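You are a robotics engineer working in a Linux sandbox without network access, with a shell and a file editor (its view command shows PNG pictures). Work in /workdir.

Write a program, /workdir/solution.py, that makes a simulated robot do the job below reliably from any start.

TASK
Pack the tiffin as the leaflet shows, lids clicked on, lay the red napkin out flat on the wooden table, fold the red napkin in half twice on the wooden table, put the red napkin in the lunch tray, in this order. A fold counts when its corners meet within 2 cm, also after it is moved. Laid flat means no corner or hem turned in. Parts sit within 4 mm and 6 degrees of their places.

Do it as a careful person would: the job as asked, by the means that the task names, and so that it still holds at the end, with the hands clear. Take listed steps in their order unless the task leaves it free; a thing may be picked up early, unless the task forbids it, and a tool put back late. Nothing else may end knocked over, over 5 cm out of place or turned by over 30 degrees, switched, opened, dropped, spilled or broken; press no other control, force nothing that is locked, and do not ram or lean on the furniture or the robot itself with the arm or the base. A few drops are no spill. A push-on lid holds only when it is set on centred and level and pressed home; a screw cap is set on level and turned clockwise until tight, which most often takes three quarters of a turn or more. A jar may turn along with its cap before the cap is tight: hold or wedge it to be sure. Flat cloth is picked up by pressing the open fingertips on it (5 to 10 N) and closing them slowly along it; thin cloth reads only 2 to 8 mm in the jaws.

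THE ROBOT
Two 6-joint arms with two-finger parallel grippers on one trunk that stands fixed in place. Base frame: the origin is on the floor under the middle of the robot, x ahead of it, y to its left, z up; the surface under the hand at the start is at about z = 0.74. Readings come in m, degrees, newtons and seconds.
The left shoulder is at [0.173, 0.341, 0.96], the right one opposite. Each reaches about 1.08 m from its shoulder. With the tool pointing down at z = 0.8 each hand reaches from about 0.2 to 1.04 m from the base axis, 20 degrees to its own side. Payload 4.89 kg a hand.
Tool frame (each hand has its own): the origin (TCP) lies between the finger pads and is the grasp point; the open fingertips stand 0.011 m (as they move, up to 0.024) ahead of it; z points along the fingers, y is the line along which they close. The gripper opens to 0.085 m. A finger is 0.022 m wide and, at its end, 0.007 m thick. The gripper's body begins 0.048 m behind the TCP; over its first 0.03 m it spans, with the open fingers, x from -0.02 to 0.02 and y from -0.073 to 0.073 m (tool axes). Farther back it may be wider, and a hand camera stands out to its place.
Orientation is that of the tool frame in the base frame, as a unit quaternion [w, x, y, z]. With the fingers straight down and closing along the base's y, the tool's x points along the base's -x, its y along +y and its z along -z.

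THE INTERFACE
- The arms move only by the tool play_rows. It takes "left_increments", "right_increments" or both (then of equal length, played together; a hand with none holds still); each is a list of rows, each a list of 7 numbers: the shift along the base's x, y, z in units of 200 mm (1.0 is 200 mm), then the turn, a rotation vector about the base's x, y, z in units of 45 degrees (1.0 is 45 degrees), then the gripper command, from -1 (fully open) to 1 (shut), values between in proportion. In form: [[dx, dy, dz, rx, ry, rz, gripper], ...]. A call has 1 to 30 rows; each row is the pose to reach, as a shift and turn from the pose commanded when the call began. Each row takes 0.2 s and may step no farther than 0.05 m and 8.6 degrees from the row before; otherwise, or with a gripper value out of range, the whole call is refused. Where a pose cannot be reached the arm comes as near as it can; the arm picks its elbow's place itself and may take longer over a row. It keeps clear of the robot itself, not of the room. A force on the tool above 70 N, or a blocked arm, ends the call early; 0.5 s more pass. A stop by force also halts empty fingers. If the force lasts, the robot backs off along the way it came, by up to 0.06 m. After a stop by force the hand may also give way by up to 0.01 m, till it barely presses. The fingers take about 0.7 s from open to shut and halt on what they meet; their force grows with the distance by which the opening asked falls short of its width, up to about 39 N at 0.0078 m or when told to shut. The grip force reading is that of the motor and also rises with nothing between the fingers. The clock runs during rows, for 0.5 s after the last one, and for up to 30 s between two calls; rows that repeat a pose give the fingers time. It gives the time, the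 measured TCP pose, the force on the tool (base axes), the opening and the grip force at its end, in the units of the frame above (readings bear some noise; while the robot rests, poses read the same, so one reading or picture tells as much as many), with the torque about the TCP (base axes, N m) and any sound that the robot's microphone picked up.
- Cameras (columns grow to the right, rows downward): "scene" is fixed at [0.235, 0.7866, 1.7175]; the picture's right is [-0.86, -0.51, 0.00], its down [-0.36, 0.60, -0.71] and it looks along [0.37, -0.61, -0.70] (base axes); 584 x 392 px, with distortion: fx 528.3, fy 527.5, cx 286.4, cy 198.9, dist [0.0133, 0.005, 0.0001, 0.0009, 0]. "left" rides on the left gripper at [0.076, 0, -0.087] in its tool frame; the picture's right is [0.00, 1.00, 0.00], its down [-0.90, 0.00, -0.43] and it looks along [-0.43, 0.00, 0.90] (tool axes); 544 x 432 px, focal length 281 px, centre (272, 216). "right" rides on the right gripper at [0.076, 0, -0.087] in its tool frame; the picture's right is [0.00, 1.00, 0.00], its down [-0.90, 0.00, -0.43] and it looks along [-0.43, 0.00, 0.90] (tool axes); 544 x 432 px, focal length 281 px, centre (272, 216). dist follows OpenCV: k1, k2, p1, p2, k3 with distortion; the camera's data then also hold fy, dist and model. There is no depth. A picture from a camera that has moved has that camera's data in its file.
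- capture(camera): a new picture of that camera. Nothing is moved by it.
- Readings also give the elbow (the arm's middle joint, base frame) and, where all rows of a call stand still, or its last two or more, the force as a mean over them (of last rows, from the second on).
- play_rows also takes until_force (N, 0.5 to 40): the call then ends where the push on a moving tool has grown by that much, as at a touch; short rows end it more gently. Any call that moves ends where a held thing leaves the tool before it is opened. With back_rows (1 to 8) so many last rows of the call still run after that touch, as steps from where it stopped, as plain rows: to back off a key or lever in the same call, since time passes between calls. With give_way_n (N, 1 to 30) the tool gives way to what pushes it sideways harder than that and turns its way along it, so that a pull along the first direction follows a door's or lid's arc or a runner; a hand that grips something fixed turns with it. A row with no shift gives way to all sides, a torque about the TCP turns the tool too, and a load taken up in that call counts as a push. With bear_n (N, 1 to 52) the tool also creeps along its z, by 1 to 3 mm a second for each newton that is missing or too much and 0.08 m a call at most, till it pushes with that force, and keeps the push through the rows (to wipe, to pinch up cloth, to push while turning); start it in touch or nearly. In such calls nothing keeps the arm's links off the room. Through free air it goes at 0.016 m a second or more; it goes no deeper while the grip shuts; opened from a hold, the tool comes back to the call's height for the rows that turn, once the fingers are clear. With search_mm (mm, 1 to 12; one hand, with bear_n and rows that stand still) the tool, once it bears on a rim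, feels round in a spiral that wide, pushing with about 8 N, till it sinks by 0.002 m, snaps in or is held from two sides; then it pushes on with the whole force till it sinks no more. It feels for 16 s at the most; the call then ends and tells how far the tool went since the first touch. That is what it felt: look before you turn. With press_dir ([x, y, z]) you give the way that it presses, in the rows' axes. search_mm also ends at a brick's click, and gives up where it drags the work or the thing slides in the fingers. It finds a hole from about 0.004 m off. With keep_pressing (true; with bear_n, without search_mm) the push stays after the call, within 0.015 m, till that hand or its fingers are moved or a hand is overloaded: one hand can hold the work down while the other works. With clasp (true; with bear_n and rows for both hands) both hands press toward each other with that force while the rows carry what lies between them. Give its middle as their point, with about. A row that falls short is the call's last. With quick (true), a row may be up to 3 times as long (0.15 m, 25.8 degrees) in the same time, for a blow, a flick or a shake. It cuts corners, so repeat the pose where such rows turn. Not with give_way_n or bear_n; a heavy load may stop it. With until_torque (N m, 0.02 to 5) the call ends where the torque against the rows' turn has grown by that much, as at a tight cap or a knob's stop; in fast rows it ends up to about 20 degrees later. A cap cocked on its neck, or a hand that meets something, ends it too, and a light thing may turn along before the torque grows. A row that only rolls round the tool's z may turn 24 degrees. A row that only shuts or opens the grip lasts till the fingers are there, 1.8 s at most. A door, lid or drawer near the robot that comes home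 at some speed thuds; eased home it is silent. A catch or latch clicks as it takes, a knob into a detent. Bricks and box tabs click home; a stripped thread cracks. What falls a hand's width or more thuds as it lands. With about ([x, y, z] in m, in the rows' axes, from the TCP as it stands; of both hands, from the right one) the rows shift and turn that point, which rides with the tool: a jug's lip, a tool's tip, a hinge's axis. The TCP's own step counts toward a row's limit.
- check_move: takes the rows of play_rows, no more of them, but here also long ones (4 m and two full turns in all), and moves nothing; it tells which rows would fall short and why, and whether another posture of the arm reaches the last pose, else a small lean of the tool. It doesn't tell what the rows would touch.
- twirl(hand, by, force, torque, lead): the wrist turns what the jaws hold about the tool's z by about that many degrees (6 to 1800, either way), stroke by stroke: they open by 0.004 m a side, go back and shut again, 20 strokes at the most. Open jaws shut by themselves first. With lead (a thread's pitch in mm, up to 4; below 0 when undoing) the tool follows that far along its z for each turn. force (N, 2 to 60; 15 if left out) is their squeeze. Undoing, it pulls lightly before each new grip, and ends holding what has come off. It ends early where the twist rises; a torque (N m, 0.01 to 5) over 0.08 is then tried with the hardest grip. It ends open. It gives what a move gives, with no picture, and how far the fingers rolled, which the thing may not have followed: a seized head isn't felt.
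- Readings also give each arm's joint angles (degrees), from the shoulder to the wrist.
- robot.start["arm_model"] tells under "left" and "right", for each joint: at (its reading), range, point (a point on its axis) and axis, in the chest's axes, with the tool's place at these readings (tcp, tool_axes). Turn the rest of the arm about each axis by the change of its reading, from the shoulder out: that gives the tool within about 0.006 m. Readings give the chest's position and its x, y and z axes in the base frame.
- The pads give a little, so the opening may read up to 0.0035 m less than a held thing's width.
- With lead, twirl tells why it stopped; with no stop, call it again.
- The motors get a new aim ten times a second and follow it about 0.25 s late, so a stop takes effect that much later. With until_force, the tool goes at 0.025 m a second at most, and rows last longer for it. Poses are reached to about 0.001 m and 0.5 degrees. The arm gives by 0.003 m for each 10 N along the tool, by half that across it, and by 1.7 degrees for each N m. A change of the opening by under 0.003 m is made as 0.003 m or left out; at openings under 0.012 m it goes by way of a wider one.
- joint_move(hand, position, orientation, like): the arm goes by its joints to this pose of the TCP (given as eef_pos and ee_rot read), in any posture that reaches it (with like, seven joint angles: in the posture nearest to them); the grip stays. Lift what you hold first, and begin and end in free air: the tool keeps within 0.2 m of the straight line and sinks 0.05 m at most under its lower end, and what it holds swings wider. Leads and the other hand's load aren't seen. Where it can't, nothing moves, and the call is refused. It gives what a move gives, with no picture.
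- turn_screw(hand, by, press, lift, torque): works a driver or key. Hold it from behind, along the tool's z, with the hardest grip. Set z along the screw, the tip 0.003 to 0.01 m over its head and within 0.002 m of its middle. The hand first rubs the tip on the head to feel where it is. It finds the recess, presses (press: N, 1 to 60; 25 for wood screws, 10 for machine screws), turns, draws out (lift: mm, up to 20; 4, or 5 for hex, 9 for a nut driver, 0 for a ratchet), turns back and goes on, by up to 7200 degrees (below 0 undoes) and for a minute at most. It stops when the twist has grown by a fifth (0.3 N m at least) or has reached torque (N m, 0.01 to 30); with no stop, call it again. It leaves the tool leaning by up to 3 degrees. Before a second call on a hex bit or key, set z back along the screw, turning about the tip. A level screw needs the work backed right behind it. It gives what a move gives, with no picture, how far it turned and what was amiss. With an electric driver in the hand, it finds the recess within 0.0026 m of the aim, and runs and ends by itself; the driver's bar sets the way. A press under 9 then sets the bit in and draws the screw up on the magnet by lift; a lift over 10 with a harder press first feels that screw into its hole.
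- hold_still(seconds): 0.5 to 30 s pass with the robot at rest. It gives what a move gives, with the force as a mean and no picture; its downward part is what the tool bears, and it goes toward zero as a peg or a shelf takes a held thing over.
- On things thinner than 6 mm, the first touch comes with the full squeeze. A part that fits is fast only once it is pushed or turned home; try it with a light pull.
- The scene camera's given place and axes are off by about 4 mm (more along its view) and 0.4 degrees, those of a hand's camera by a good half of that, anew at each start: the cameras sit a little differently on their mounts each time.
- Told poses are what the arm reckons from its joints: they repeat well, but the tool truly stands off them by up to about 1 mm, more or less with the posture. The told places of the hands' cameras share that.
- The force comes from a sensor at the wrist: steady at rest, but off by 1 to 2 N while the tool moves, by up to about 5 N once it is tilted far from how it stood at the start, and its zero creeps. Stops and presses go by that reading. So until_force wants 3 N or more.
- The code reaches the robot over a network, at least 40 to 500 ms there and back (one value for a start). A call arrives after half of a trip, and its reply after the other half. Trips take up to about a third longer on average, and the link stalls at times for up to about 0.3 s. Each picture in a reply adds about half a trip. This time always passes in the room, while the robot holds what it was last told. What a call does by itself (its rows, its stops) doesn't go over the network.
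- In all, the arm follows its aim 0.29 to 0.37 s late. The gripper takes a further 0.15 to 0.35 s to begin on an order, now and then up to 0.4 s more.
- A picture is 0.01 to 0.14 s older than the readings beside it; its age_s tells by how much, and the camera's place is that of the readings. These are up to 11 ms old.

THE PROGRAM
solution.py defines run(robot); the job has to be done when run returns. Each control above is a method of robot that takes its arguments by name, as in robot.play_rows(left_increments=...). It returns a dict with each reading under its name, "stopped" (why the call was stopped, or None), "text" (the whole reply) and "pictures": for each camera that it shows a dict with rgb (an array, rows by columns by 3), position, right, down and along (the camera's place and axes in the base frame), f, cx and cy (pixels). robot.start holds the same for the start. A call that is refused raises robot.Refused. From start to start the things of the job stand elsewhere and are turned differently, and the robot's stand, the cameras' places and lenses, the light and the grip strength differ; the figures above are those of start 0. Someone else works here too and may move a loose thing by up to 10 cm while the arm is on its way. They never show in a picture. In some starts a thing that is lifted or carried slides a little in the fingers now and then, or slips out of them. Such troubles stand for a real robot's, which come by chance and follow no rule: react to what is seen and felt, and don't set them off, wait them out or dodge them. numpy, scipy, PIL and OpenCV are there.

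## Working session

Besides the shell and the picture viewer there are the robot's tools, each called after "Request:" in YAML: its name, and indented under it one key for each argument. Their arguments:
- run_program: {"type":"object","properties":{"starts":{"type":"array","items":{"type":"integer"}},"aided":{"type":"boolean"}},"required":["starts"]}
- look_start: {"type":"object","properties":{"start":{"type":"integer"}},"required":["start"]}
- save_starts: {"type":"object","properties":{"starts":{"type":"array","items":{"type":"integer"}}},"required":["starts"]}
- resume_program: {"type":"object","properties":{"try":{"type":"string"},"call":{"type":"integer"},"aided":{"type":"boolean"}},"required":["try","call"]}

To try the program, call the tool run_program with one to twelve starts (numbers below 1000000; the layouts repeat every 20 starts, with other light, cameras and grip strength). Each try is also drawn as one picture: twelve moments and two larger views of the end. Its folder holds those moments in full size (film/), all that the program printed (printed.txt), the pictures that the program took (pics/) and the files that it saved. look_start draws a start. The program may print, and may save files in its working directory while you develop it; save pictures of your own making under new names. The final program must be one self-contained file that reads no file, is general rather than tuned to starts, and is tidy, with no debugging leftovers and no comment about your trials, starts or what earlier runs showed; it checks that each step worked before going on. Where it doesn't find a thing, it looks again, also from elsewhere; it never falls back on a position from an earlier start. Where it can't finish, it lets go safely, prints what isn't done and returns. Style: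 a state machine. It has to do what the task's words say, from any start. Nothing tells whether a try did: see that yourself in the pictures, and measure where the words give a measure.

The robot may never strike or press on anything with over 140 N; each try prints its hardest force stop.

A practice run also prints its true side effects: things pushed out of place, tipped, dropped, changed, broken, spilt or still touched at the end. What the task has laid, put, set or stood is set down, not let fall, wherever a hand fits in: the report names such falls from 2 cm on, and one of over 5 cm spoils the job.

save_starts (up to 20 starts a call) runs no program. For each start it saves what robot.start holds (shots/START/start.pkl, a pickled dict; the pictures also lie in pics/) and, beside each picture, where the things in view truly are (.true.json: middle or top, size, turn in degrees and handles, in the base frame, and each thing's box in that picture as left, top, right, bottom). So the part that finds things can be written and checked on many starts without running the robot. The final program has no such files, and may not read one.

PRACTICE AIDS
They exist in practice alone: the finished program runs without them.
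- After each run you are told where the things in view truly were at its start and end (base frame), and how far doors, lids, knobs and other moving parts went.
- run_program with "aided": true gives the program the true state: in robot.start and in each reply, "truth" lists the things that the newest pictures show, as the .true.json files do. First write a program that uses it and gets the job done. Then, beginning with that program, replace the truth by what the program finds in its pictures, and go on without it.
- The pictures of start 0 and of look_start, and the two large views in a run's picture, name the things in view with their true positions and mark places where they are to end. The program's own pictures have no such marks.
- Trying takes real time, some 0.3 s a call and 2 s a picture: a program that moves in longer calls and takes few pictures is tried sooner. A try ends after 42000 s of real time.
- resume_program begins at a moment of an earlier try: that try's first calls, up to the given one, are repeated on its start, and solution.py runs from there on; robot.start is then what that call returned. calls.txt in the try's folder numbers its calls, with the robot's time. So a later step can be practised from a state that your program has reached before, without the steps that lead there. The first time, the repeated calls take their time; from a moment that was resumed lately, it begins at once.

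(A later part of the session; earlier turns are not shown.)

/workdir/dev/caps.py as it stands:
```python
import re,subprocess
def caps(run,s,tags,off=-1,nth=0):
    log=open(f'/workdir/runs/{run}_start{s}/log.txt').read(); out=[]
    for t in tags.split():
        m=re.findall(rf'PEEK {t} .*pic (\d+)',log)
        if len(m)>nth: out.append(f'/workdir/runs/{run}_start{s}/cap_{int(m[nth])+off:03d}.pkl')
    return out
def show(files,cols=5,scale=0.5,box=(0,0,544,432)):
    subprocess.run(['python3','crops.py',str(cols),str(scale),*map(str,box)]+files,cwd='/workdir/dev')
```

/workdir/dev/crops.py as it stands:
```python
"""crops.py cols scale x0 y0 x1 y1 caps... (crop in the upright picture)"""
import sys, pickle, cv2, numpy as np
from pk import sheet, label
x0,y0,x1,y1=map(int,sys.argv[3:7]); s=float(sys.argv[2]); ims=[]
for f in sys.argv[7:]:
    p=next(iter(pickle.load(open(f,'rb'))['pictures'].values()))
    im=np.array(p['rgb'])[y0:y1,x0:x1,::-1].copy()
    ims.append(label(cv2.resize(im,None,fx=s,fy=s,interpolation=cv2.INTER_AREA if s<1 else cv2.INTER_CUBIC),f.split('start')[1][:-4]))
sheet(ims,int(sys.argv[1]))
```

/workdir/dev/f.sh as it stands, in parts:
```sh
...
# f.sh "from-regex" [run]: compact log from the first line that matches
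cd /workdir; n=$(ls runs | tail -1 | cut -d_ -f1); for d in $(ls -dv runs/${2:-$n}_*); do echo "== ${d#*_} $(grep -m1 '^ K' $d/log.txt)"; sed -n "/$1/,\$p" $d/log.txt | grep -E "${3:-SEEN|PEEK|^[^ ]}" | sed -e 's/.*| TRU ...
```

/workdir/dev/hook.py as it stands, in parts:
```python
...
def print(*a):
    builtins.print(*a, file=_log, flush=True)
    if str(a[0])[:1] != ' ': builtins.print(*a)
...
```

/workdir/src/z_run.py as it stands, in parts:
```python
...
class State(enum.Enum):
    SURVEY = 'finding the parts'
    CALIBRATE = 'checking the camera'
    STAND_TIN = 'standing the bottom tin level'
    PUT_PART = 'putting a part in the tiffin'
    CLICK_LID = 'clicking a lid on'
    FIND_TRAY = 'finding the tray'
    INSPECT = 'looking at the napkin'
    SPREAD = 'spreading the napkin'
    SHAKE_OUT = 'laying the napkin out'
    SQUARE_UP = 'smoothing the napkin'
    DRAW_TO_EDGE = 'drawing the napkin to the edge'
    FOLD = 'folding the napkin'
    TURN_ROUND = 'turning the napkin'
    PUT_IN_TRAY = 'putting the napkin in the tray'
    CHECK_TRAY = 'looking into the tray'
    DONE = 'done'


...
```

Request:
run_program:
  starts: [0,1,2,3,4,5,6,7,9,10,11,12]
  aided: true

```text
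start 0: the program ran to its end; ended at 379 s after 262 calls; force stops 0; side effects: none; picture: runs/065_start0/film.png
truly, at the start (base frame, m): bottom tiffin tin middle [0.676, 0.269, 0.771], turned -90.0 degrees; mini mayo tub middle [0.575, 0.343, 0.762], turned 104.0 degrees; cooling ring middle [0.681, 0.401, 0.758], turned -90.0 degrees; cutlet tin middle [0.814, 0.269, 0.773], turned -90.0 degrees; white tub lid middle [0.556, 0.26, 0.755], turned -48.0 degrees; tiffin lid middle [0.814, 0.399, 0.765], turned -90.0 degrees; red napkin middle [0.734, 0.007, 0.754], its own corners [[0.901, 0.091, 0.741], [0.894, -0.089, 0.744], [0.569, -0.078, 0.741], [0.573, 0.087, 0.742]], 40% lying open; wooden table top [0.892, 0.005, 0.74], turned -90.0 degrees; lunch tray top [0.665, -0.324, 0.744], turned -89.0 degrees; lunch tray middle [0.665, -0.324, 0.749], turned -89.0 degrees
truly, at the end (base frame, m): bottom tiffin tin middle [0.676, 0.269, 0.771], turned -90.0 degrees; mini mayo tub middle [0.575, 0.343, 0.762], turned 104.0 degrees; cooling ring middle [0.681, 0.401, 0.758], turned -90.0 degrees; cutlet tin middle [0.814, 0.269, 0.773], turned -90.0 degrees; white tub lid middle [0.556, 0.26, 0.755], turned -48.0 degrees; tiffin lid middle [0.814, 0.399, 0.765], turned -90.0 degrees; red napkin middle [0.662, -0.329, 0.746], its own corners [[0.584, -0.416, 0.748], [0.573, -0.417, 0.745], [0.575, -0.412, 0.746], [0.579, -0.412, 0.748]], 25% lying open; wooden table top [0.892, 0.005, 0.74], turned -90.0 degrees; lunch tray top [0.665, -0.324, 0.744], turned -89.0 degrees; lunch tray middle [0.665, -0.324, 0.749], turned -89.0 degrees; tiffin board middle [0.706, 0.333, 0.744], turned -90.0 degrees

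start 1: the program ran to its end; ended at 480 s after 265 calls; force stops 0; side effects: none; picture: runs/065_start1/film.png
truly, at the start (base frame, m): bottom tiffin tin middle [0.576, 0.119, 0.771], turned -90.0 degrees; mini mayo tub middle [0.446, 0.218, 0.762], turned -34.0 degrees; cooling ring middle [0.581, 0.251, 0.758], turned -90.0 degrees; cutlet tin middle [0.714, 0.119, 0.773], turned -90.0 degrees; white tub lid middle [0.471, 0.113, 0.755], turned 20.0 degrees; tiffin lid middle [0.714, 0.249, 0.765], turned -90.0 degrees; red napkin middle [0.634, -0.143, 0.754], its own corners [[0.801, -0.059, 0.741], [0.794, -0.238, 0.744], [0.469, -0.228, 0.741], [0.473, -0.063, 0.742]], 40% lying open; wooden table top [0.793, -0.145, 0.74], turned -90.0 degrees; lunch tray top [0.591, -0.473, 0.744], turned -90.0 degrees; tiffin board middle [0.606, 0.183, 0.744], turned -90.0 degrees; lunch tray middle [0.591, -0.473, 0.749], turned -90.0 degrees; tiffin leaflet middle [0.981, -0.025, 0.873], turned -90.0 degrees
truly, at the end (base frame, m): bottom tiffin tin middle [0.576, 0.119, 0.771], turned -90.0 degrees; mini mayo tub middle [0.446, 0.218, 0.762], turned -34.0 degrees; cooling ring middle [0.581, 0.251, 0.758], turned -90.0 degrees; cutlet tin middle [0.714, 0.119, 0.773], turned -90.0 degrees; white tub lid middle [0.471, 0.113, 0.755], turned 20.0 degrees; tiffin lid middle [0.714, 0.249, 0.765], turned -90.0 degrees; red napkin middle [0.591, -0.474, 0.746], its own corners [[0.507, -0.56, 0.748], [0.504, -0.559, 0.745], [0.504, -0.559, 0.746], [0.503, -0.557, 0.748]], 26% lying open; wooden table top [0.793, -0.145, 0.74], turned -90.0 degrees; lunch tray top [0.591, -0.473, 0.744], turned -90.0 degrees; lunch tray middle [0.591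, -0.473, 0.749], turned -90.0 degrees; tiffin board middle [0.606, 0.183, 0.744], turned -90.0 degrees

start 2: the program ran to its end; ended at 429 s after 288 calls; force stops 0; side effects: none; picture: runs/065_start2/film.png
truly, at the start (base frame, m): bottom tiffin tin middle [0.626, 0.169, 0.771], turned -90.0 degrees; mini mayo tub middle [0.539, 0.349, 0.762], turned -172.0 degrees; cooling ring middle [0.631, 0.301, 0.758], turned -90.0 degrees; cutlet tin middle [0.764, 0.169, 0.773], turned -90.0 degrees; white tub lid middle [0.492, 0.264, 0.755], turned -20.0 degrees; tiffin lid middle [0.764, 0.299, 0.765], turned -90.0 degrees; red napkin middle [0.684, -0.093, 0.754], its own corners [[0.851, -0.009, 0.741], [0.844, -0.188, 0.744], [0.519, -0.178, 0.741], [0.523, -0.013, 0.742]], 40% lying open; lunch tray top [0.641, -0.423, 0.744], turned -90.0 degrees; tiffin board middle [0.656, 0.233, 0.744], turned -90.0 degrees; lunch tray middle [0.641, -0.423, 0.749], turned -90.0 degrees
truly, at the end (base frame, m): bottom tiffin tin middle [0.626, 0.169, 0.771], turned -90.0 degrees; mini mayo tub middle [0.539, 0.349, 0.762], turned -172.0 degrees; cooling ring middle [0.631, 0.301, 0.758], turned -90.0 degrees; cutlet tin middle [0.764, 0.169, 0.773], turned -90.0 degrees; white tub lid middle [0.492, 0.264, 0.755], turned -20.0 degrees; tiffin lid middle [0.764, 0.299, 0.765], turned -90.0 degrees; red napkin middle [0.643, -0.425, 0.746], its own corners [[0.56, -0.511, 0.748], [0.555, -0.512, 0.745], [0.556, -0.512, 0.746], [0.558, -0.508, 0.748]], 27% lying open; wooden table top [0.843, -0.095, 0.74], turned -90.0 degrees; lunch tray top [0.641, -0.423, 0.744], turned -90.0 degrees; lunch tray middle [0.641, -0.423, 0.749], turned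 -90.0 degrees; tiffin board middle [0.656, 0.233, 0.744], turned -90.0 degrees

start 3: the program ran to its end; ended at 429 s after 280 calls; force stops 0; side effects: none; picture: runs/065_start3/film.png
truly, at the start (base frame, m): bottom tiffin tin middle [0.576, 0.169, 0.771], turned -90.0 degrees; mini mayo tub middle [0.46, 0.103, 0.76], turned 32.0 degrees; cooling ring middle [0.581, 0.301, 0.758], turned -90.0 degrees; cutlet tin middle [0.714, 0.169, 0.773], turned -90.0 degrees; white tub lid middle [0.443, 0.223, 0.755], turned 40.0 degrees; tiffin lid middle [0.714, 0.299, 0.765], turned -90.0 degrees; red napkin middle [0.634, -0.093, 0.754], its own corners [[0.801, -0.009, 0.741], [0.794, -0.189, 0.744], [0.469, -0.178, 0.741], [0.473, -0.013, 0.742]], 40% lying open; wooden table top [0.792, -0.095, 0.74], turned -90.0 degrees; lunch tray top [0.591, -0.423, 0.744], turned -90.0 degrees; tiffin board middle [0.606, 0.233, 0.744], turned -90.0 degrees; lunch tray middle [0.591, -0.423, 0.749], turned -90.0 degrees; tiffin leaflet middle [0.981, 0.025, 0.873], turned -90.0 degrees
truly, at the end (base frame, m): bottom tiffin tin middle [0.576, 0.169, 0.771], turned -90.0 degrees; mini mayo tub middle [0.46, 0.103, 0.76], turned 32.0 degrees; cooling ring middle [0.581, 0.301, 0.758], turned -90.0 degrees; cutlet tin middle [0.714, 0.169, 0.773], turned -90.0 degrees; white tub lid middle [0.443, 0.223, 0.755], turned 40.0 degrees; tiffin lid middle [0.714, 0.299, 0.765], turned -90.0 degrees; red napkin middle [0.592, -0.421, 0.747], its own corners [[0.515, -0.512, 0.747], [0.503, -0.51, 0.745], [0.504, -0.5, 0.746], [0.511, -0.507, 0.747]], 26% lying open; wooden table top [0.792, -0.095, 0.74], turned -90.0 degrees; lunch tray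 top [0.591, -0.423, 0.744], turned -90.0 degrees; lunch tray middle [0.591, -0.423, 0.749], turned -90.0 degrees; tiffin board middle [0.606, 0.233, 0.744], turned -90.0 degrees
While drawing the napkin to the edge: the napkin is no longer where it was

start 4: the program ran to its end; ended at 428 s after 280 calls; force stops 0; side effects: none; picture: runs/065_start4/film.png
truly, at the start (base frame, m): bottom tiffin tin middle [0.724, 0.168, 0.771], turned -91.0 degrees; mini mayo tub middle [0.609, 0.326, 0.762], turned 130.0 degrees; cooling ring middle [0.732, 0.3, 0.758], turned -91.0 degrees; cutlet tin middle [0.862, 0.166, 0.773], turned -91.0 degrees; white tub lid middle [0.597, 0.097, 0.751], turned -172.0 degrees; tiffin lid middle [0.864, 0.296, 0.765], turned -91.0 degrees; red napkin middle [0.784, -0.093, 0.754], its own corners [[0.951, -0.009, 0.741], [0.944, -0.189, 0.744], [0.619, -0.178, 0.741], [0.623, -0.013, 0.742]], 40% lying open; wooden table top [0.942, -0.095, 0.74], turned -90.0 degrees; lunch tray top [0.741, -0.423, 0.744], turned -90.0 degrees; tiffin board middle [0.755, 0.232, 0.744], turned -91.0 degrees
truly, at the end (base frame, m): bottom tiffin tin middle [0.724, 0.168, 0.771], turned -91.0 degrees; mini mayo tub middle [0.609, 0.326, 0.762], turned 130.0 degrees; cooling ring middle [0.732, 0.3, 0.758], turned -91.0 degrees; cutlet tin middle [0.862, 0.166, 0.773], turned -91.0 degrees; white tub lid middle [0.597, 0.097, 0.751], turned -172.0 degrees; tiffin lid middle [0.864, 0.296, 0.765], turned -91.0 degrees; red napkin middle [0.727, -0.422, 0.746], its own corners [[0.644, -0.511, 0.748], [0.641, -0.51, 0.745], [0.639, -0.502, 0.746], [0.641, -0.507, 0.747]], 26% lying open; wooden table top [0.942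, -0.095, 0.74], turned -90.0 degrees; lunch tray top [0.738, -0.425, 0.744], turned -91.0 degrees; lunch tray middle [0.738, -0.425, 0.749], turned -91.0 degrees; tiffin board middle [0.755, 0.232, 0.744], turned -91.0 degrees

start 5: the program ran to its end; ended at 466 s after 272 calls; force stops 0; side effects: none; picture: runs/065_start5/film.png
truly, at the start (base frame, m): bottom tiffin tin middle [0.726, 0.277, 0.771], turned -90.0 degrees; mini mayo tub middle [0.581, 0.424, 0.759], turned 161.0 degrees; cooling ring middle [0.731, 0.409, 0.758], turned -90.0 degrees; cutlet tin middle [0.864, 0.277, 0.773], turned -90.0 degrees; white tub lid middle [0.592, 0.307, 0.755], turned -14.0 degrees; tiffin lid middle [0.864, 0.407, 0.765], turned -90.0 degrees; red napkin middle [0.784, 0.007, 0.754], its own corners [[0.951, 0.091, 0.741], [0.944, -0.089, 0.744], [0.619, -0.078, 0.741], [0.623, 0.087, 0.742]], 40% lying open; wooden table top [0.942, 0.005, 0.74], turned -90.0 degrees; lunch tray top [0.741, -0.323, 0.744], turned -90.0 degrees; lunch tray middle [0.741, -0.323, 0.749], turned -90.0 degrees; tiffin board middle [0.756, 0.341, 0.744], turned -90.0 degrees
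truly, at the end (base frame, m): bottom tiffin tin middle [0.726, 0.277, 0.771], turned -90.0 degrees; mini mayo tub middle [0.581, 0.424, 0.759], turned 161.0 degrees; cooling ring middle [0.731, 0.409, 0.758], turned -90.0 degrees; cutlet tin middle [0.864, 0.277, 0.773], turned -90.0 degrees; white tub lid middle [0.592, 0.307, 0.755], turned -14.0 degrees; tiffin lid middle [0.864, 0.407, 0.765], turned -90.0 degrees; red napkin middle [0.745, -0.322, 0.747], its own corners [[0.669, -0.415, 0.747], [0.659, -0.412, 0.745], [0.657, -0.402, 0.746], [0.668, -0.411, 0.747]], 26% lying open; wooden table top [0.942, 0.005, 0.74], turned -90.0 degrees; lunch tray top [0.741, -0.323, 0.744], turned -90.0 degrees; lunch tray middle [0.741, -0.323, 0.749], turned -90.0 degrees; tiffin board middle [0.756, 0.341, 0.744], turned -90.0 degrees
While drawing the napkin to the edge: the napkin is no longer where it was

start 6: the program ran to its end; ended at 378 s after 261 calls; force stops 0; side effects: none; picture: runs/065_start6/film.png
truly, at the start (base frame, m): bottom tiffin tin middle [0.626, 0.219, 0.771], turned -90.0 degrees; mini mayo tub middle [0.507, 0.302, 0.762], turned -4.0 degrees; cooling ring middle [0.631, 0.351, 0.758], turned -90.0 degrees; cutlet tin middle [0.764, 0.219, 0.773], turned -90.0 degrees; white tub lid middle [0.507, 0.149, 0.752], turned -59.0 degrees; tiffin lid middle [0.764, 0.349, 0.765], turned -90.0 degrees; red napkin middle [0.684, -0.043, 0.754], its own corners [[0.851, 0.041, 0.741], [0.844, -0.139, 0.744], [0.519, -0.128, 0.741], [0.523, 0.037, 0.742]], 40% lying open; wooden table top [0.842, -0.045, 0.74], turned -90.0 degrees; lunch tray top [0.641, -0.373, 0.744], turned -90.0 degrees; tiffin board middle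 [0.656, 0.283, 0.744], turned -90.0 degrees; lunch tray middle [0.641, -0.373, 0.749], turned -90.0 degrees; tiffin leaflet middle [1.031, 0.075, 0.873], turned -90.0 degrees
truly, at the end (base frame, m): bottom tiffin tin middle [0.626, 0.219, 0.771], turned -90.0 degrees; mini mayo tub middle [0.507, 0.302, 0.762], turned -4.0 degrees; cooling ring middle [0.631, 0.351, 0.758], turned -90.0 degrees; cutlet tin middle [0.764, 0.219, 0.773], turned -90.0 degrees; white tub lid middle [0.507, 0.149, 0.752], turned -59.0 degrees; tiffin lid middle [0.764, 0.349, 0.765], turned -90.0 degrees; red napkin middle [0.644, -0.377, 0.746], its own corners [[0.56, -0.461, 0.749], [0.56, -0.466, 0.745], [0.559, -0.466, 0.745], [0.558, -0.46, 0.748]], 27% lying open; wooden table top [0.842, -0.045, 0.74], turned -90.0 degrees; lunch tray top [0.641, -0.373, 0.744], turned -90.0 degrees; lunch tray middle [0.641, -0.373, 0.749], turned -90.0 degrees; tiffin board middle [0.656, 0.283, 0.744], turned -90.0 degrees

start 7: the program ran to its end; ended at 359 s after 245 calls; force stops 0; side effects: none; picture: runs/065_start7/film.png
truly, at the start (base frame, m): bottom tiffin tin middle [0.623, 0.177, 0.771], turned -90.0 degrees; mini mayo tub middle [0.519, 0.22, 0.762], turned -166.0 degrees; cooling ring middle [0.628, 0.309, 0.758], turned -90.0 degrees; cutlet tin middle [0.761, 0.177, 0.773], turned -90.0 degrees; white tub lid middle [0.524, 0.099, 0.751], turned 71.0 degrees; tiffin lid middle [0.761, 0.307, 0.765], turned -90.0 degrees; red napkin middle [0.684, -0.093, 0.754], its own corners [[0.851, -0.009, 0.741], [0.844, -0.188, 0.744], [0.519, -0.178, 0.741], [0.523, -0.013, 0.742]], 40% lying open; wooden table top [0.843, -0.095, 0.74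], turned -90.0 degrees; lunch tray top [0.619, -0.427, 0.744], turned -92.0 degrees; tiffin board middle [0.653, 0.241, 0.744], turned -90.0 degrees; lunch tray middle [0.619, -0.427, 0.749], turned -92.0 degrees
truly, at the end (base frame, m): bottom tiffin tin middle [0.623, 0.177, 0.771], turned -90.0 degrees; mini mayo tub middle [0.519, 0.22, 0.762], turned -166.0 degrees; cooling ring middle [0.628, 0.309, 0.758], turned -90.0 degrees; cutlet tin middle [0.761, 0.177, 0.773], turned -90.0 degrees; white tub lid middle [0.524, 0.099, 0.751], turned 71.0 degrees; red napkin middle [0.588, -0.106, 0.742], its own corners [[0.505, -0.192, 0.744], [0.5, -0.193, 0.741], [0.5, -0.187, 0.742], [0.504, -0.191, 0.743]], 26% lying open; wooden table top [0.843, -0.095, 0.74], turned -90.0 degrees; lunch tray top [0.619, -0.427, 0.744], turned -92.0 degrees; lunch tray middle [0.619, -0.427, 0.749], turned -92.0 degrees; tiffin leaflet middle [1.031, 0.025, 0.873], turned -90.0 degrees; tiffin board middle [0.653, 0.241, 0.744], turned -90.0 degrees
While drawing the napkin to the edge: the napkin is no longer where it was
STOPPED DRAW_TO_EDGE

start 9: the program ran to its end; ended at 652 s after 514 calls; force stops 0; side effects: none; picture: runs/065_start9/film.png
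truly, at the start (base frame, m): bottom tiffin tin middle [0.526, 0.319, 0.771], turned -90.0 degrees; mini mayo tub middle [0.425, 0.401, 0.762], turned -75.0 degrees; cooling ring middle [0.531, 0.451, 0.758], turned -90.0 degrees; cutlet tin middle [0.664, 0.319, 0.773], turned -90.0 degrees; white tub lid middle [0.389, 0.257, 0.751], turned -57.0 degrees; tiffin lid middle [0.664, 0.449, 0.765], turned -90.0 degrees; red napkin middle [0.584, 0.057, 0.754], its own corners [[0.751, 0.141, 0.741], [0.744, -0.039, 0.744], [0.419, -0.028, 0.741], [0.423, 0.137, 0.742]], 40% lying open; wooden table top [0.742, 0.055, 0.74], turned -90.0 degrees; lunch tray top [0.541, -0.273, 0.744], turned -90.0 degrees; tiffin board middle [0.556, 0.383, 0.744], turned -90.0 degrees; lunch tray middle [0.541, -0.273, 0.749], turned -90.0 degrees; tiffin leaflet middle [0.931, 0.175, 0.873], turned -90.0 degrees
truly, at the end (base frame, m): bottom tiffin tin middle [0.526, 0.319, 0.771], turned -90.0 degrees; mini mayo tub middle [0.425, 0.401, 0.762], turned -75.0 degrees; cutlet tin middle [0.664, 0.319, 0.773], turned -90.0 degrees; tiffin lid middle [0.664, 0.449, 0.765], turned -90.0 degrees; red napkin middle [0.543, -0.273, 0.747], its own corners [[0.464, -0.363, 0.747], [0.455, -0.363, 0.745], [0.456, -0.354, 0.746], [0.461, -0.356, 0.748]], 26% lying open; wooden table top [0.742, 0.055, 0.74], turned -90.0 degrees; lunch tray top [0.541, -0.273, 0.744], turned -90.0 degrees; lunch tray middle [0.541, -0.273, 0.749], turned -90.0 degrees
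annot get to where it should
While looking at the napkin: a hand cannot get to where it should
While looking at the napkin: a hand cannot get to where it should
While looking at the napkin: a hand cannot get to where it should
While looking at the napkin: a hand cannot get to where it should
While looking at the napkin: a hand cannot get to where it should
While looking at the napkin: a hand cannot get to where it should
While looking at the napkin: a hand cannot get to where it should
While looking at the napkin: a hand cannot get to where it should
While looking at the napkin: a hand cannot get to where it should
While looking at the napkin: a hand cannot get to where it should
While looking at the napkin: a hand cannot get to where it should
While looking at the napkin: a hand cannot get to where it should
While looking at the napkin: a hand cannot get to where it should
While looking at the napkin: a hand cannot get to where it should
While looking at the napkin: a hand cannot get to where it should
While looking at the napkin: a hand cannot get to where it should
While looking at the napkin: a hand cannot get to where it should
While looking at the napkin: a hand cannot get to where it should
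While looking at the napkin: a hand cannot get to where it should
While looking at the napkin: a hand cannot get to where it should
While looking at the napkin: a hand cannot get to where it should
While looking at the napkin: a hand cannot get to where it should
While looking at the napkin: a hand cannot get to where it should
While looking at the napkin: a hand cannot get to where it should
While looking at the napkin: a hand cannot get to where it should
While looking at the napkin: a hand cannot get to where it should
While looking at the napkin: a hand cannot get to where it should
While looking at the napkin: a hand cannot get to where it should
While looking at the napkin: a hand cannot get to where it should
While looking at the napkin: a hand cannot get to where it should
While looking at the napkin: a hand cannot get to where it should
While looking at the napkin: a hand cannot get to where it should
While looking at the napkin: a hand cannot get to where it should
While looking at the napkin: a hand cannot get to where it should
While looking at the napkin: a hand cannot get to where it should
While looking at the napkin: a hand cannot get to where it should
While looking at the napkin: a hand cannot get to where it should
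Not done: put it in the tray

start 10: the program ran to its end; ended at 530 s after 284 calls; force stops 0; side effects: none; picture: runs/065_start10/film.png
truly, at the start (base frame, m): bottom tiffin tin middle [0.607, 0.177, 0.768], turned 86.0 degrees; mini mayo tub middle [0.529, 0.447, 0.76], turned 50.0 degrees; cooling ring middle [0.679, 0.405, 0.758], turned -89.0 degrees; cutlet tin middle [0.813, 0.274, 0.773], turned -89.0 degrees; white tub lid middle [0.575, 0.286, 0.755], turned -89.0 degrees; tiffin lid middle [0.812, 0.404, 0.765], turned -89.0 degrees; red napkin middle [0.734, 0.007, 0.754], its own corners [[0.901, 0.091, 0.741], [0.894, -0.089, 0.744], [0.569, -0.078, 0.741], [0.573, 0.087, 0.742]], 40% lying open; wooden table top [0.892, 0.005, 0.74], turned -90.0 degrees; lunch tray top [0.691, -0.323, 0.744], turned -90.0 degrees; tiffin board middle [0.705, 0.337, 0.744], turned -89.0 degrees; lunch tray middle [0.691, -0.323, 0.749], turned -90.0 degrees
truly, at the end (base frame, m): bottom tiffin tin middle [0.679, 0.274, 0.771], turned 87.0 degrees; mini mayo tub middle [0.529, 0.447, 0.76], turned 50.0 degrees; cooling ring middle [0.679, 0.405, 0.758], turned -89.0 degrees; cutlet tin middle [0.813, 0.274, 0.773], turned -89.0 degrees; white tub lid middle [0.575, 0.286, 0.755], turned -89.0 degrees; tiffin lid middle [0.812, 0.404, 0.765], turned -89.0 degrees; red napkin middle [0.626, -0.315, 0.746], its own corners [[0.551, -0.415, 0.75], [0.542, -0.415, 0.745], [0.54, -0.387, 0.746], [0.541, -0.385, 0.748]], 27% lying open; wooden table top [0.892, 0.005, 0.74], turned -90.0 degrees; lunch tray top [0.663, -0.319, 0.744], turned -88.0 degrees; lunch tray middle [0.663, -0.319, 0.749], turned -88.0 degrees; tiffin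 board middle [0.705, 0.337, 0.744], turned -89.0 degrees

start 11: the program ran to its end; ended at 415 s after 274 calls; force stops 0; side effects: none; picture: runs/065_start11/film.png
truly, at the start (base frame, m): bottom tiffin tin middle [0.577, 0.217, 0.771], turned -87.0 degrees; mini mayo tub middle [0.472, 0.372, 0.762], turned -89.0 degrees; cooling ring middle [0.575, 0.349, 0.758], turned -87.0 degrees; cutlet tin middle [0.715, 0.224, 0.773], turned -87.0 degrees; white tub lid middle [0.438, 0.252, 0.754], turned 176.0 degrees; tiffin lid middle [0.708, 0.354, 0.765], turned -87.0 degrees; red napkin middle [0.634, -0.043, 0.754], its own corners [[0.801, 0.041, 0.741], [0.794, -0.138, 0.744], [0.469, -0.128, 0.741], [0.473, 0.037, 0.742]], 40% lying open; wooden table top [0.793, -0.045, 0.74], turned -90.0 degrees; lunch tray top [0.591, -0.373, 0.744], turned -90.0 degrees; tiffin board middle [0.604, 0.282, 0.744], turned -87.0 degrees; lunch tray middle [0.591, -0.373, 0.749], turned -90.0 degrees; tiffin leaflet middle [0.981, 0.075, 0.873], turned -90.0 degrees
truly, at the end (base frame, m): bottom tiffin tin middle [0.577, 0.217, 0.771], turned -87.0 degrees; mini mayo tub middle [0.472, 0.372, 0.762], turned -89.0 degrees; cooling ring middle [0.575, 0.349, 0.758], turned -87.0 degrees; cutlet tin middle [0.715, 0.224, 0.773], turned -87.0 degrees; white tub lid middle [0.438, 0.252, 0.754], turned 176.0 degrees; tiffin lid middle [0.708, 0.354, 0.765], turned -87.0 degrees; red napkin middle [0.588, -0.372, 0.746], its own corners [[0.51, -0.462, 0.748], [0.501, -0.46, 0.745], [0.5, -0.452, 0.746], [0.507, -0.458, 0.748]], 26% lying open; wooden table top [0.793, -0.045, 0.74], turned -90.0 degrees; lunch tray top [0.591, -0.373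, 0.744], turned -90.0 degrees; lunch tray middle [0.591, -0.373, 0.749], turned -90.0 degrees; tiffin board middle [0.604, 0.282, 0.744], turned -87.0 degrees
While drawing the napkin to the edge: the napkin is no longer where it was

start 12: the program ran to its end; ended at 534 s after 285 calls; force stops 0; side effects: none; picture: runs/065_start12/film.png
truly, at the start (base frame, m): bottom tiffin tin middle [0.626, 0.319, 0.771], turned -90.0 degrees; mini mayo tub middle [0.482, 0.408, 0.76], turned -43.0 degrees; cooling ring middle [0.631, 0.451, 0.758], turned -90.0 degrees; cutlet tin middle [0.764, 0.319, 0.773], turned -90.0 degrees; white tub lid middle [0.526, 0.333, 0.755], turned -90.0 degrees; tiffin lid middle [0.764, 0.449, 0.765], turned -90.0 degrees; red napkin middle [0.684, 0.057, 0.754], its own corners [[0.851, 0.141, 0.741], [0.844, -0.039, 0.744], [0.519, -0.028, 0.741], [0.523, 0.137, 0.742]], 40% lying open; wooden table top [0.842, 0.055, 0.74], turned -90.0 degrees; lunch tray top [0.641, -0.273, 0.744], turned -90.0 degrees; lunch tray middle [0.641, -0.273, 0.749], turned -90.0 degrees; tiffin board middle [0.656, 0.383, 0.744], turned -90.0 degrees
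truly, at the end (base frame, m): bottom tiffin tin middle [0.626, 0.319, 0.771], turned -90.0 degrees; mini mayo tub middle [0.482, 0.408, 0.76], turned -43.0 degrees; cooling ring middle [0.631, 0.451, 0.758], turned -90.0 degrees; cutlet tin middle [0.764, 0.319, 0.773], turned -90.0 degrees; white tub lid middle [0.526, 0.333, 0.755], turned -90.0 degrees; tiffin lid middle [0.764, 0.449, 0.765], turned -90.0 degrees; red napkin middle [0.64, -0.276, 0.746], its own corners [[0.557, -0.36, 0.748], [0.551, -0.362, 0.745], [0.551, -0.358, 0.746], [0.555, -0.357, 0.748]], 26% lying open; wooden table top [0.842, 0.055, 0.74], turned -90.0 degrees; lunch tray top [0.641, -0.273, 0.744], turned -90.0 degrees; lunch tray middle [0.641, -0.273, 0.749], turned -90.0 degrees; tiffin board middle [0.656, 0.383, 0.744], turned -90.0 degrees
```

```bash
cd /workdir; cat > dev/sum.py <<'E'
"""sum.py run: one line per start: state and what was true after it"""
import sys, re, glob
AB = dict(SPREAD='sp', SHAKE_OUT='sh', SQUARE_UP='sq', DRAW_TO_EDGE='d', FOLD='F', TURN_ROUND='T', PUT_IN_TRAY='P', CHECK_TRAY='C')
for d in sorted(glob.glob(f'/workdir/runs/{sys.argv[1]}_*'), key=lambda d: int(d.split('start')[1])):
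    out = []
    for l in open(d + '/log.txt'):
        if l.startswith(' K'): out.append(l[3:].strip())
        if l.startswith(' STATE'):
            s = l.split()[1]
            if l.split()[2] in '15' and s not in ('INSPECT', 'PUT_PART', 'CLICK_LID', 'STAND_TIN', 'FIND_TRAY'): out.append(AB.get(s, s))
        elif l.startswith(' SEEN'):
            m = re.search(r'(DIAG|PAIRS|SPREAD) ([-\d ]+) pic', l)
            if m: out.append('(' + m[2].replace(' ', ',') + ')')
        elif l.startswith('While') and (not out or out[-1][:1] != '!'): out.append('!' + l.split(':')[1].strip()[-22:].replace(' ', '_'))
    print(d.split('start')[1], ' '.join(out).replace(' (', '('))
E
python3 dev/sum.py 065; grep -h likeness runs/065_start{3,5,7,11,0}/log.txt | awk '{printf "%s ", $2} END {print ""}'; grep trayshift runs/065*/log.txt | cut -d/ -f2- | sed 's/log.txt: PEEK//'
```

```text
0 {}(6) sp(2) sh(9) sq(-3) d(-2) F(1,4) T(1,4) d(2,5) F(7) T(7) d(8) P C(11)
1 {'two': 0.035}(7) sp(10) sh(12) sq(1) d(1) F(1,1) T(1,1) d(2,1) F(6) T(6) d(6) P C(5)
2 {'yaw': -45}(7) sp(8) sh(13) sq(5) d(3) F(2,1) T(3,1) d(2,1) d(2,1) d(3,1) F(5) T(5) d(6) P C(6)
3 {}(6) sp(6) sh(11) sq(-3) d(-3) F(2,11) T(2,11) d(3,11) F(12) T(12) d !no_longer_where_it_was(12) d(13) P C(16)
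4 {'two': 0.035}(6) sp(10) sh(13) sq(-2) d(-1) F(6,12) T(5,11) d(5,11) F(7) T(8) d(8) P C(10)
5 {}(6) sp(7) sh(12) sq(1) d(1) F(4,13) T(4,12) d(4,12) F(14) T(14) d !no_longer_where_it_was(14) d(14) P C(18)
6 {'two': 0.035}(6) sp(9) sh(13) sq(3) d(4) F(4,1) T(3,1) d(4,1) F(9) T(8) d(8) P C(7)
7 {'two': 0.001}(7) sp(9) sh(11) sq(-1) d(-0) F(4,10) T(4,10) d(4,10) F(7) T(7) d !no_longer_where_it_was(7) d(8) d(7) d
9 {'two': 0.035}(6) sp(11) sh(14) sq(1) d(1) F(6,10) T(8,10) d(7,10) F(11) T(10) d !no_longer_where_it_was(10) d(11) P !get_to_where_it_should
10 {'two': 0.001}(6) sp(9) sh(15) sq(1) d(-0) F(25,25) T(28,25) d(26,26) F(32) T(31) d(32) P C(32)
11 {}(7) sp(1) sh(15) sq(3) d(3) F(6,11) T(5,11) d(5,11) F(13) T(13) d !no_longer_where_it_was(13) d(16) P C(14)
12 {'yaw': -45}(6) sp(11) sh(14) sq(-0) d(-0) F(4,9) T(3,9) d(3,8) d(4,9) d(4,8) F(7) T(7) d(9) P C(7)
0.96 0.96 0.96 0.97 0.96 0.91 0.93 0.96 0.94 0.51 0.76 0.96 0.95 0.96 0.97 0.97 0.92 0.94 0.97 0.93 0.39 0.79 0.95 0.93 0.95 0.97 0.96 0.97 0.9 0.95 0.94 0.58 0.83 0.96 0.95 0.96 0.97 0.96 0.94 0.95 0.96 0.93 0.53 0.79 0.95 0.94 0.94 0.96 0.96 0.92 0.91 0.93 0.9 0.85 0.96 
065_start0/ trayshift [3. 3. 0.]
065_start1/ trayshift [6. 0. 0.]
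065_start10/ trayshift [-45.   3.   0.]
065_start10/ trayshift [42.  0.  0.]
065_start10/ trayshift [-42.   0.   0.]
065_start11/ trayshift [-42.   0.   0.]
065_start11/ trayshift [42.  0.  0.]
065_start11/ trayshift [6. 0. 0.]
065_start12/ trayshift [3. 0. 0.]
065_start2/ trayshift [3. 0. 0.]
065_start3/ trayshift [-43.5   0.    0. ]
065_start3/ trayshift [45.  0.  0.]
065_start3/ trayshift [3. 0. 0.]
065_start4/ trayshift [-15.   3.   0.]
065_start4/ trayshift [21. -3.  0.]
065_start4/ trayshift [-18.   3.   0.]
065_start5/ trayshift [0. 0. 0.]
065_start6/ trayshift [3. 0. 0.]
065_start9/ trayshift [3. 0. 0.]
```

```bash
cd /workdir; for s in 10 3 1 2; do echo == $s; grep -E 'SEEN|PEEK|STATE|While|Not done' runs/065_start$s/log.txt | sed -n '/DRAW_TO_EDGE/,/PUT_IN/p' | grep -v INSPECT | sed -e 's/ open [0-9.]*//' -e 's/ call .*//' -e 's/share.*dents//' -e 's/PEEK //' | head -$([ $s = 2 ] && echo 22 || echo 13); done; grep -B6 -A3 -m1 While.putting runs/065_start9/log.txt | cut -c1-200
```

```text
== 10
 STATE DRAW_TO_EDGE 1 217.4
 SEEN 333,173 333,-178 0,-178 0,173  [5. 3. 0. 0.] | TRUE 339,170,2 340,-179,1 -16,-182,-4 -16,172,8 top 8 DIAG -0 pic 35
 drawn 2.3
 STATE FOLD 1 240.9
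 choice (-39, 0)
 under 339,170,2 340,-179,1 -16,-182,-4 -16,172,8 top 8 DIAG -0 gaps 0.0608 0.0604 pic 38
 shut 339,170,2 340,-179,1 -8,-180,21 -8,169,23 top 23 DIAG 1 gaps 0.0016 0.0016 pic 40
 lift2 339,170,2 340,-179,1 19,-180,63 19,169,66 top 66 DIAG 0 gaps 0.0016 0.0016 pic 42
 choice 15
 land 354,167,2 351,-179,1 316,-179,27 317,169,32 top 32 PAIRS 48 44 gaps 0.0016 0.0016 pic 44
 off 355,167,3 351,-179,1 326,-181,4 330,172,3 top 6 PAIRS 25 25 gaps 0.0304 0.0296 pic 46
 SEEN 348,171 342,-179 159,-179 166,176  [5. 2. 3. 2.] | TRUE 355,167,3 351,-179,1 326,-181,4 330,172,3 top 6 PAIRS 25 25 pic 48
 STATE TURN_ROUND 1 292.4
== 3
 STATE DRAW_TO_EDGE 1 154.3
 SEEN 336,164 332,-185 0,-182 0,167  [2. 0. 0. 0.] | TRUE 339,165,1 339,-188,1 -19,-186,-5 -17,169,-6 top 7 DIAG -3 pic 32
 drawn 1.8
 STATE FOLD 1 172.2
 choice (-39, 20)
 under 339,165,1 339,-188,1 -18,-186,-4 -17,169,-5 top 7 DIAG -4 gaps 0.0605 0.0608 pic 35
 shut 338,165,1 338,-187,1 -9,-183,25 -10,165,24 top 25 DIAG -3 gaps 0.0016 0.0016 pic 37
 lift2 338,165,1 339,-187,1 18,-183,69 17,165,68 top 69 DIAG -4 gaps 0.0016 0.0016 pic 39
 choice 15
 land 342,165,1 339,-187,1 314,-186,33 320,162,33 top 33 PAIRS 39 41 gaps 0.0016 0.0016 pic 41
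 off 342,165,1 339,-187,1 328,-189,1 341,164,2 top 15 PAIRS 2 11 gaps 0.0296 0.0296 pic 43
 SEEN 339,164 330,-186 160,-183 164,171  [0. 2. 2. 2.] | TRUE 342,165,1 339,-187,1 328,-189,1 341,164,2 top 15 PAIRS 2 11 pic 45
 STATE TURN_ROUND 1 213.8
== 1
 STATE DRAW_TO_EDGE 1 160.9
 SEEN 338,166 331,-183 0,-179 0,169  [2. 0. 0. 0.] | TRUE 339,165,1 336,-186,1 -21,-184,-6 -17,168,9 top 9 DIAG 1 pic 32
 drawn 1.6
 STATE FOLD 1 183.1
 choice (-39, 30)
 under 339,165,1 336,-186,1 -15,-184,-7 -17,168,9 top 9 DIAG -3 gaps 0.0612 0.0604 pic 35
 shut 337,167,1 336,-185,1 -10,-179,30 -10,167,24 top 30 DIAG -3 gaps 0.0015 0.0015 pic 37
 lift2 337,167,1 336,-185,1 16,-179,75 17,166,68 top 75 DIAG -1 gaps 0.0015 0.0015 pic 39
 choice 15
 land 340,167,1 336,-185,1 316,-181,40 321,164,34 top 40 PAIRS 38 44 gaps 0.0015 0.0015 pic 41
 off 341,167,1 336,-186,1 336,-186,2 342,166,1 top 6 PAIRS 1 1 gaps 0.0296 0.0296 pic 43
 SEEN 342,167 335,-184 159,-182 166,172  [3. 0. 3. 1.] | TRUE 341,167,1 336,-186,1 336,-186,2 342,166,1 top 6 PAIRS 1 1 pic 45
 STATE TURN_ROUND 1 239.0
== 2
 STATE DRAW_TO_EDGE 1 130.8
 SEEN 337,170 335,-180 0,-178 0,170  [1. 0. 0. 0.] | TRUE 340,171,1 339,-183,1 -18,-183,-5 -17,169,7 top 7 DIAG 3 pic 32
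 drawn 3.0
 STATE FOLD 1 151.2
 choice (-39, 0)
 under 340,171,1 339,-183,1 -18,-183,-5 -17,169,7 top 7 DIAG 3 gaps 0.0608 0.0608 pic 35
 shut 338,172,1 338,-182,1 -11,-179,25 -10,167,23 top 25 DIAG 2 gaps 0.0016 0.0016 pic 37
 lift2 338,172,1 338,-182,1 17,-179,69 18,167,67 top 69 DIAG 2 gaps 0.0016 0.0016 pic 39
 choice 15
 land 341,172,1 339,-183,1 320,-180,36 321,167,33 top 36 PAIRS 38 40 gaps 0.0016 0.0016 pic 41
 off 341,172,1 342,-182,1 342,-182,2 340,170,2 top 6 PAIRS 2 1 gaps 0.0296 0.0296 pic 43
 SEEN 339,171 339,-179 164,-182 162,173  [1. 0. 3. 2.] | TRUE 341,172,1 342,-182,1 342,-182,2 340,170,2 top 6 PAIRS 2 1 pic 45
 STATE TURN_ROUND 1 193.0
 SEEN 394,55 354,-114 26,-65 46,109  [5. 0. 0. 2.] | TRUE 46,108,1 395,50,1 394,51,1 47,105,2 top 17 PAIRS 3 1 pic 48
 STATE DRAW_TO_EDGE 1 223.6
 SEEN 338,92 334,-82 0,-74 0,100  [1. 2. 1. 0.] | TRUE -13,102,-7 340,93,1 339,94,1 -12,101,-6 top 6 PAIRS 2 1 pic 51
 drawn 16.5
 STATE DRAW_TO_EDGE 1 244.4
 SEEN 387,88 387,-85 35,-82 35,93  [0. 2. 2. 1.] | TRUE 35,95,1 390,90,1 389,91,1 36,93,2 top 6 PAIRS 2 1 pic 54
 STATE DRAW_TO_EDGE 1 262.9
 SEEN 338,87 334,-86 0,-83 0,92  [2. 1. 1. 0.] | TRUE -15,95,-8 339,88,1 338,89,1 -14,93,-6 top 5 PAIRS 3 1 pic 57
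 drawn 2.6
      t=393.9 l p=[0.4393, -0.2007, 0.7884] e=[  2.4  -0.2 -41.6] F=[0.9, 0.3, -1.4] g=0.03/0.0    REACH
      t=393.9 r p=[0.4438, -0.3402, 0.7846] e=[  7.2  -0.8 -45.1] F=[1.4, -1.9, 0.9] g=0.03/0.1    REACH
      t=394.9 l p=[0.4385, -0.2001, 0.7927] e=[  1.6   0.4 -37.3] F=[1.8, 0.2, -0.4] g=0.03/0.1    REACH
      t=394.9 r p=[0.4438, -0.3402, 0.7846] e=[  7.2  -0.8 -45.1] F=[1.6, -1.8, 0.7] g=0.03/0.1    REACH
      t=395.8 l p=[0.4387, -0.2004, 0.7964] e=[  1.8   0.1 -33.6] F=[1.8, 0.8, -1.5] g=0.03/0.0    REACH
      t=395.8 r p=[0.4438, -0.3402, 0.7846] e=[  7.2  -0.8 -45.1] F=[1.4, -1.8, 0.7] g=0.03/0.0    REACH
While putting the napkin in the tray: a hand cannot get to where it should
      t=397.3 l p=[0.4387, -0.2004, 0.7964] e=[0. 0. 0.] F=[2.2, 0.9, -1.5] g=0.03/0.0    
      t=397.3 r p=[0.4438, -0.3402, 0.7846] e=[0. 0. 0.] F=[1.5, -1.9, 0.8] g=0.03/0.1    
      t=398.3 l p=[0.4386, -0.2002, 0.8087] e=[  -0.1    0.2 -101.3] F=[1.7, 0.0, -0.9] g=0.03/0.1    REACH
```

```bash
cd /workdir; for s in 0 1 2 3 4 5 6 7 9 10 11 12; do echo "$s $(grep -E 'PEEK choice' runs/065_start$s/log.txt | head -2 | sed 's/ PEEK choice//' | tr -d '\n')";  grep -E 'PEEK (lift2|land|off)' runs/065_start$s/log.txt | head -6 | sed -e 's/ open.*//' -e 's/PEEK //' | paste - - - ; done; cd dev; python3 -c "
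from caps import *
show(sum([caps('065',s,'land off',0) for s in (2,3,5,10)],[]),4,0.6)"
```

```text
0  (-39, 0) 15
 lift2 336,168,1 339,-185,3 17,-181,68 17,164,69 top 69	 land 340,168,1 339,-185,2 319,-180,34 321,165,34 top 34	 off 342,168,1 339,-185,1 335,-185,2 342,167,2 top 13
 lift2 19,98,65 337,103,1 336,99,2 18,96,68 top 68	 land 315,99,31 339,103,1 338,99,2 316,96,33 top 33	 off 335,101,4 341,103,1 339,99,2 340,98,4 top 17
1  (-39, 30) 15
 lift2 337,167,1 336,-185,1 16,-179,75 17,166,68 top 75	 land 340,167,1 336,-185,1 316,-181,40 321,164,34 top 40	 off 341,167,1 336,-186,1 336,-186,2 342,166,1 top 6
 lift2 19,87,66 336,90,1 335,90,2 17,84,71 top 71	 land 316,88,31 336,90,1 335,90,2 318,86,35 top 35	 off 335,91,4 336,90,1 336,90,2 340,88,4 top 16
2  (-39, 0) 15
 lift2 338,172,1 338,-182,1 17,-179,69 18,167,67 top 69	 land 341,172,1 339,-183,1 320,-180,36 321,167,33 top 36	 off 341,172,1 342,-182,1 342,-182,2 340,170,2 top 6
 lift2 19,92,67 338,89,1 337,90,1 18,90,69 top 69	 land 317,87,33 338,89,1 337,90,1 318,85,33 top 34	 off 337,89,5 338,89,1 337,90,1 339,87,4 top 14
3  (-39, 20) 15
 lift2 338,165,1 339,-187,1 18,-183,69 17,165,68 top 69	 land 342,165,1 339,-187,1 314,-186,33 320,162,33 top 33	 off 342,165,1 339,-187,1 328,-189,1 341,164,2 top 15
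 lift2 18,98,66 336,105,1 337,95,2 18,95,68 top 68	 land 315,101,32 340,104,1 341,94,2 316,98,33 top 33	 off 333,102,4 342,104,1 342,94,2 336,100,3 top 22
4  (-39, 0) 0
 lift2 337,170,1 342,-182,1 18,-184,64 16,164,69 top 69	 land 338,170,1 342,-182,1 315,-187,30 313,162,35 top 35	 off 340,170,1 342,-182,1 331,-187,1 342,164,1 top 15
 lift2 19,89,67 338,95,1 339,88,2 20,88,67 top 67	 land 314,91,33 345,94,1 346,86,2 315,90,31 top 33	 off 345,92,3 348,93,1 348,86,2 347,90,3 top 19
5  (-39, 0) 5
 lift2 336,176,1 342,-175,1 20,-181,63 17,169,68 top 68	 land 341,176,1 342,-175,1 316,-179,29 314,172,33 top 33	 off 341,176,1 342,-175,1 331,-181,1 339,173,2 top 15
 lift2 19,99,66 339,101,1 344,90,1 20,96,65 top 69	 land 316,98,32 339,101,1 344,90,1 316,95,30 top 34	 off 335,100,4 340,101,1 344,89,2 335,97,3 top 23
6  (-39, 0) 15
 lift2 338,169,1 337,-185,1 16,-183,68 18,164,67 top 68	 land 339,169,1 340,-185,1 319,-185,34 320,163,32 top 34	 off 340,169,1 340,-186,1 339,-187,1 341,165,1 top 6
 lift2 17,85,68 335,93,1 336,92,1 17,84,70 top 70	 land 317,85,34 335,93,1 336,92,1 318,84,35 top 35	 off 339,87,5 335,93,1 336,92,1 340,86,4 top 15
7  (-39, 0) 15
 lift2 337,172,1 342,-179,1 19,-181,64 17,166,67 top 67	 land 340,173,1 342,-179,1 320,-181,29 320,167,32 top 32	 off 341,173,1 342,-179,1 333,-183,1 343,169,1 top 14
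 lift2 18,87,67 337,94,1 337,88,2 19,87,67 top 68	 land 317,90,32 341,93,1 341,87,2 317,89,31 top 32	 off 339,92,4 343,93,1 343,87,2 340,90,3 top 19
9  (-39, -10) 15
 lift2 340,172,1 342,-181,1 19,-183,64 18,167,70 top 70	 land 340,172,1 341,-181,1 319,-181,28 320,168,35 top 35	 off 340,172,1 341,-181,1 331,-183,2 334,172,2 top 14
 lift2 17,88,70 336,95,1 337,85,2 17,79,70 top 70	 land 316,91,36 339,94,1 340,84,2 316,82,35 top 36	 off 338,92,5 342,93,1 343,83,2 340,85,4 top 26
10  (-39, 0) 15
 lift2 339,170,2 340,-179,1 19,-180,63 19,169,66 top 66	 land 354,167,2 351,-179,1 316,-179,27 317,169,32 top 32	 off 355,167,3 351,-179,1 326,-181,4 330,172,3 top 6
 lift2 23,97,60 340,93,1 341,67,4 20,67,67 top 68	 land 316,92,25 340,93,1 341,67,4 317,61,32 top 33	 off 331,93,10 341,93,1 341,66,3 341,63,5 top 15
11  (-39, 10) 15
 lift2 337,173,1 341,-179,1 20,-184,64 17,164,68 top 68	 land 344,173,1 341,-179,1 318,-181,28 321,167,34 top 34	 off 345,173,1 341,-179,1 331,-184,2 341,169,2 top 16
 lift2 18,100,68 338,102,1 341,93,2 19,96,67 top 68	 land 320,98,35 344,101,1 347,92,3 319,97,30 top 35	 off 339,102,4 345,100,1 348,92,3 340,97,4 top 23
12  (-39, 0) 15
 lift2 337,176,1 340,-176,1 17,-176,68 17,173,66 top 68	 land 337,176,1 341,-176,1 317,-177,33 319,169,32 top 33	 off 344,174,1 340,-176,1 333,-181,1 347,171,1 top 11
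 lift2 18,95,66 338,98,1 340,94,1 18,94,66 top 66	 land 317,92,31 339,98,1 341,93,1 317,92,30 top 31	 off 336,94,4 340,98,1 342,93,1 339,92,4 top 15
```

View /workdir/v/a.png

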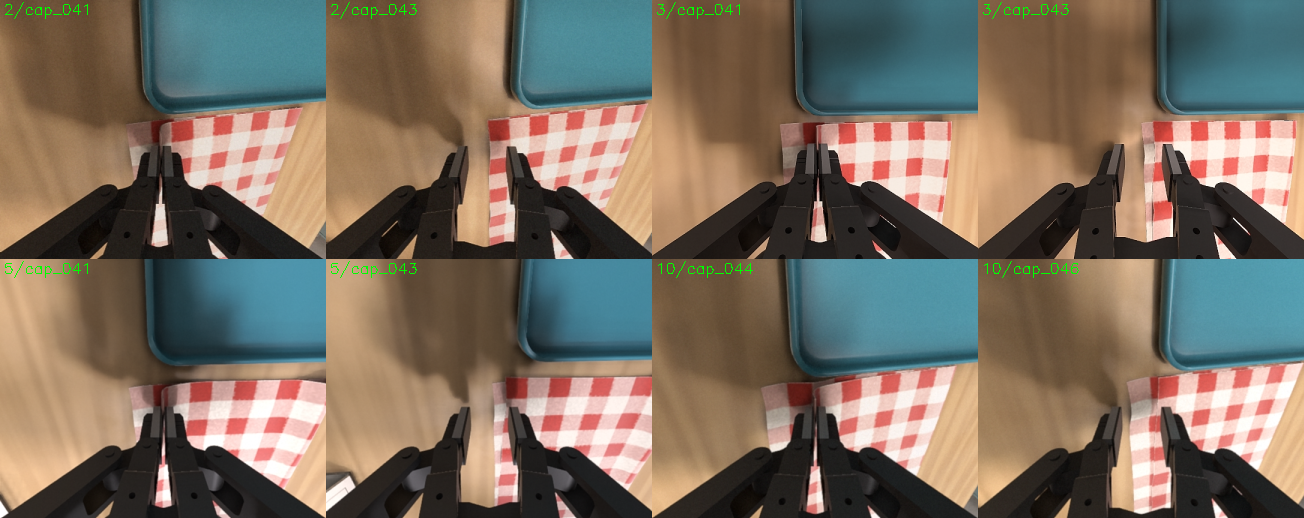

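Request:
save_starts:
  starts: [20,21,22,23,24,25,26,27,28,29,30,31,32,33,34,35,36,37,38,39]

```text
shots/20: start.pkl, pics/000_scene.true.json, pics/000_right.true.json, pics/000_left.true.json
shots/21: start.pkl, pics/000_scene.true.json, pics/000_right.true.json, pics/000_left.true.json
shots/22: start.pkl, pics/000_scene.true.json, pics/000_right.true.json, pics/000_left.true.json
shots/23: start.pkl, pics/000_scene.true.json, pics/000_right.true.json, pics/000_left.true.json
shots/24: start.pkl, pics/000_scene.true.json, pics/000_right.true.json, pics/000_left.true.json
shots/25: start.pkl, pics/000_scene.true.json, pics/000_right.true.json, pics/000_left.true.json
shots/26: start.pkl, pics/000_scene.true.json, pics/000_right.true.json, pics/000_left.true.json
shots/27: start.pkl, pics/000_scene.true.json, pics/000_right.true.json, pics/000_left.true.json
shots/28: start.pkl, pics/000_scene.true.json, pics/000_right.true.json, pics/000_left.true.json
shots/29: start.pkl, pics/000_scene.true.json, pics/000_right.true.json, pics/000_left.true.json
shots/30: start.pkl, pics/000_scene.true.json, pics/000_right.true.json, pics/000_left.true.json
shots/31: start.pkl, pics/000_scene.true.json, pics/000_right.true.json, pics/000_left.true.json
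shots/32: start.pkl, pics/000_scene.true.json, pics/000_right.true.json, pics/000_left.true.json
shots/33: start.pkl, pics/000_scene.true.json, pics/000_right.true.json, pics/000_left.true.json
shots/34: start.pkl, pics/000_scene.true.json, pics/000_right.true.json, pics/000_left.true.json
shots/35: start.pkl, pics/000_scene.true.json, pics/000_right.true.json, pics/000_left.true.json
shots/36: start.pkl, pics/000_scene.true.json, pics/000_right.true.json, pics/000_left.true.json
shots/37: start.pkl, pics/000_scene.true.json, pics/000_right.true.json, pics/000_left.true.json
shots/38: start.pkl, pics/000_scene.true.json, pics/000_right.true.json, pics/000_left.true.json
shots/39: start.pkl, pics/000_scene.true.json, pics/000_right.true.json, pics/000_left.true.json
```

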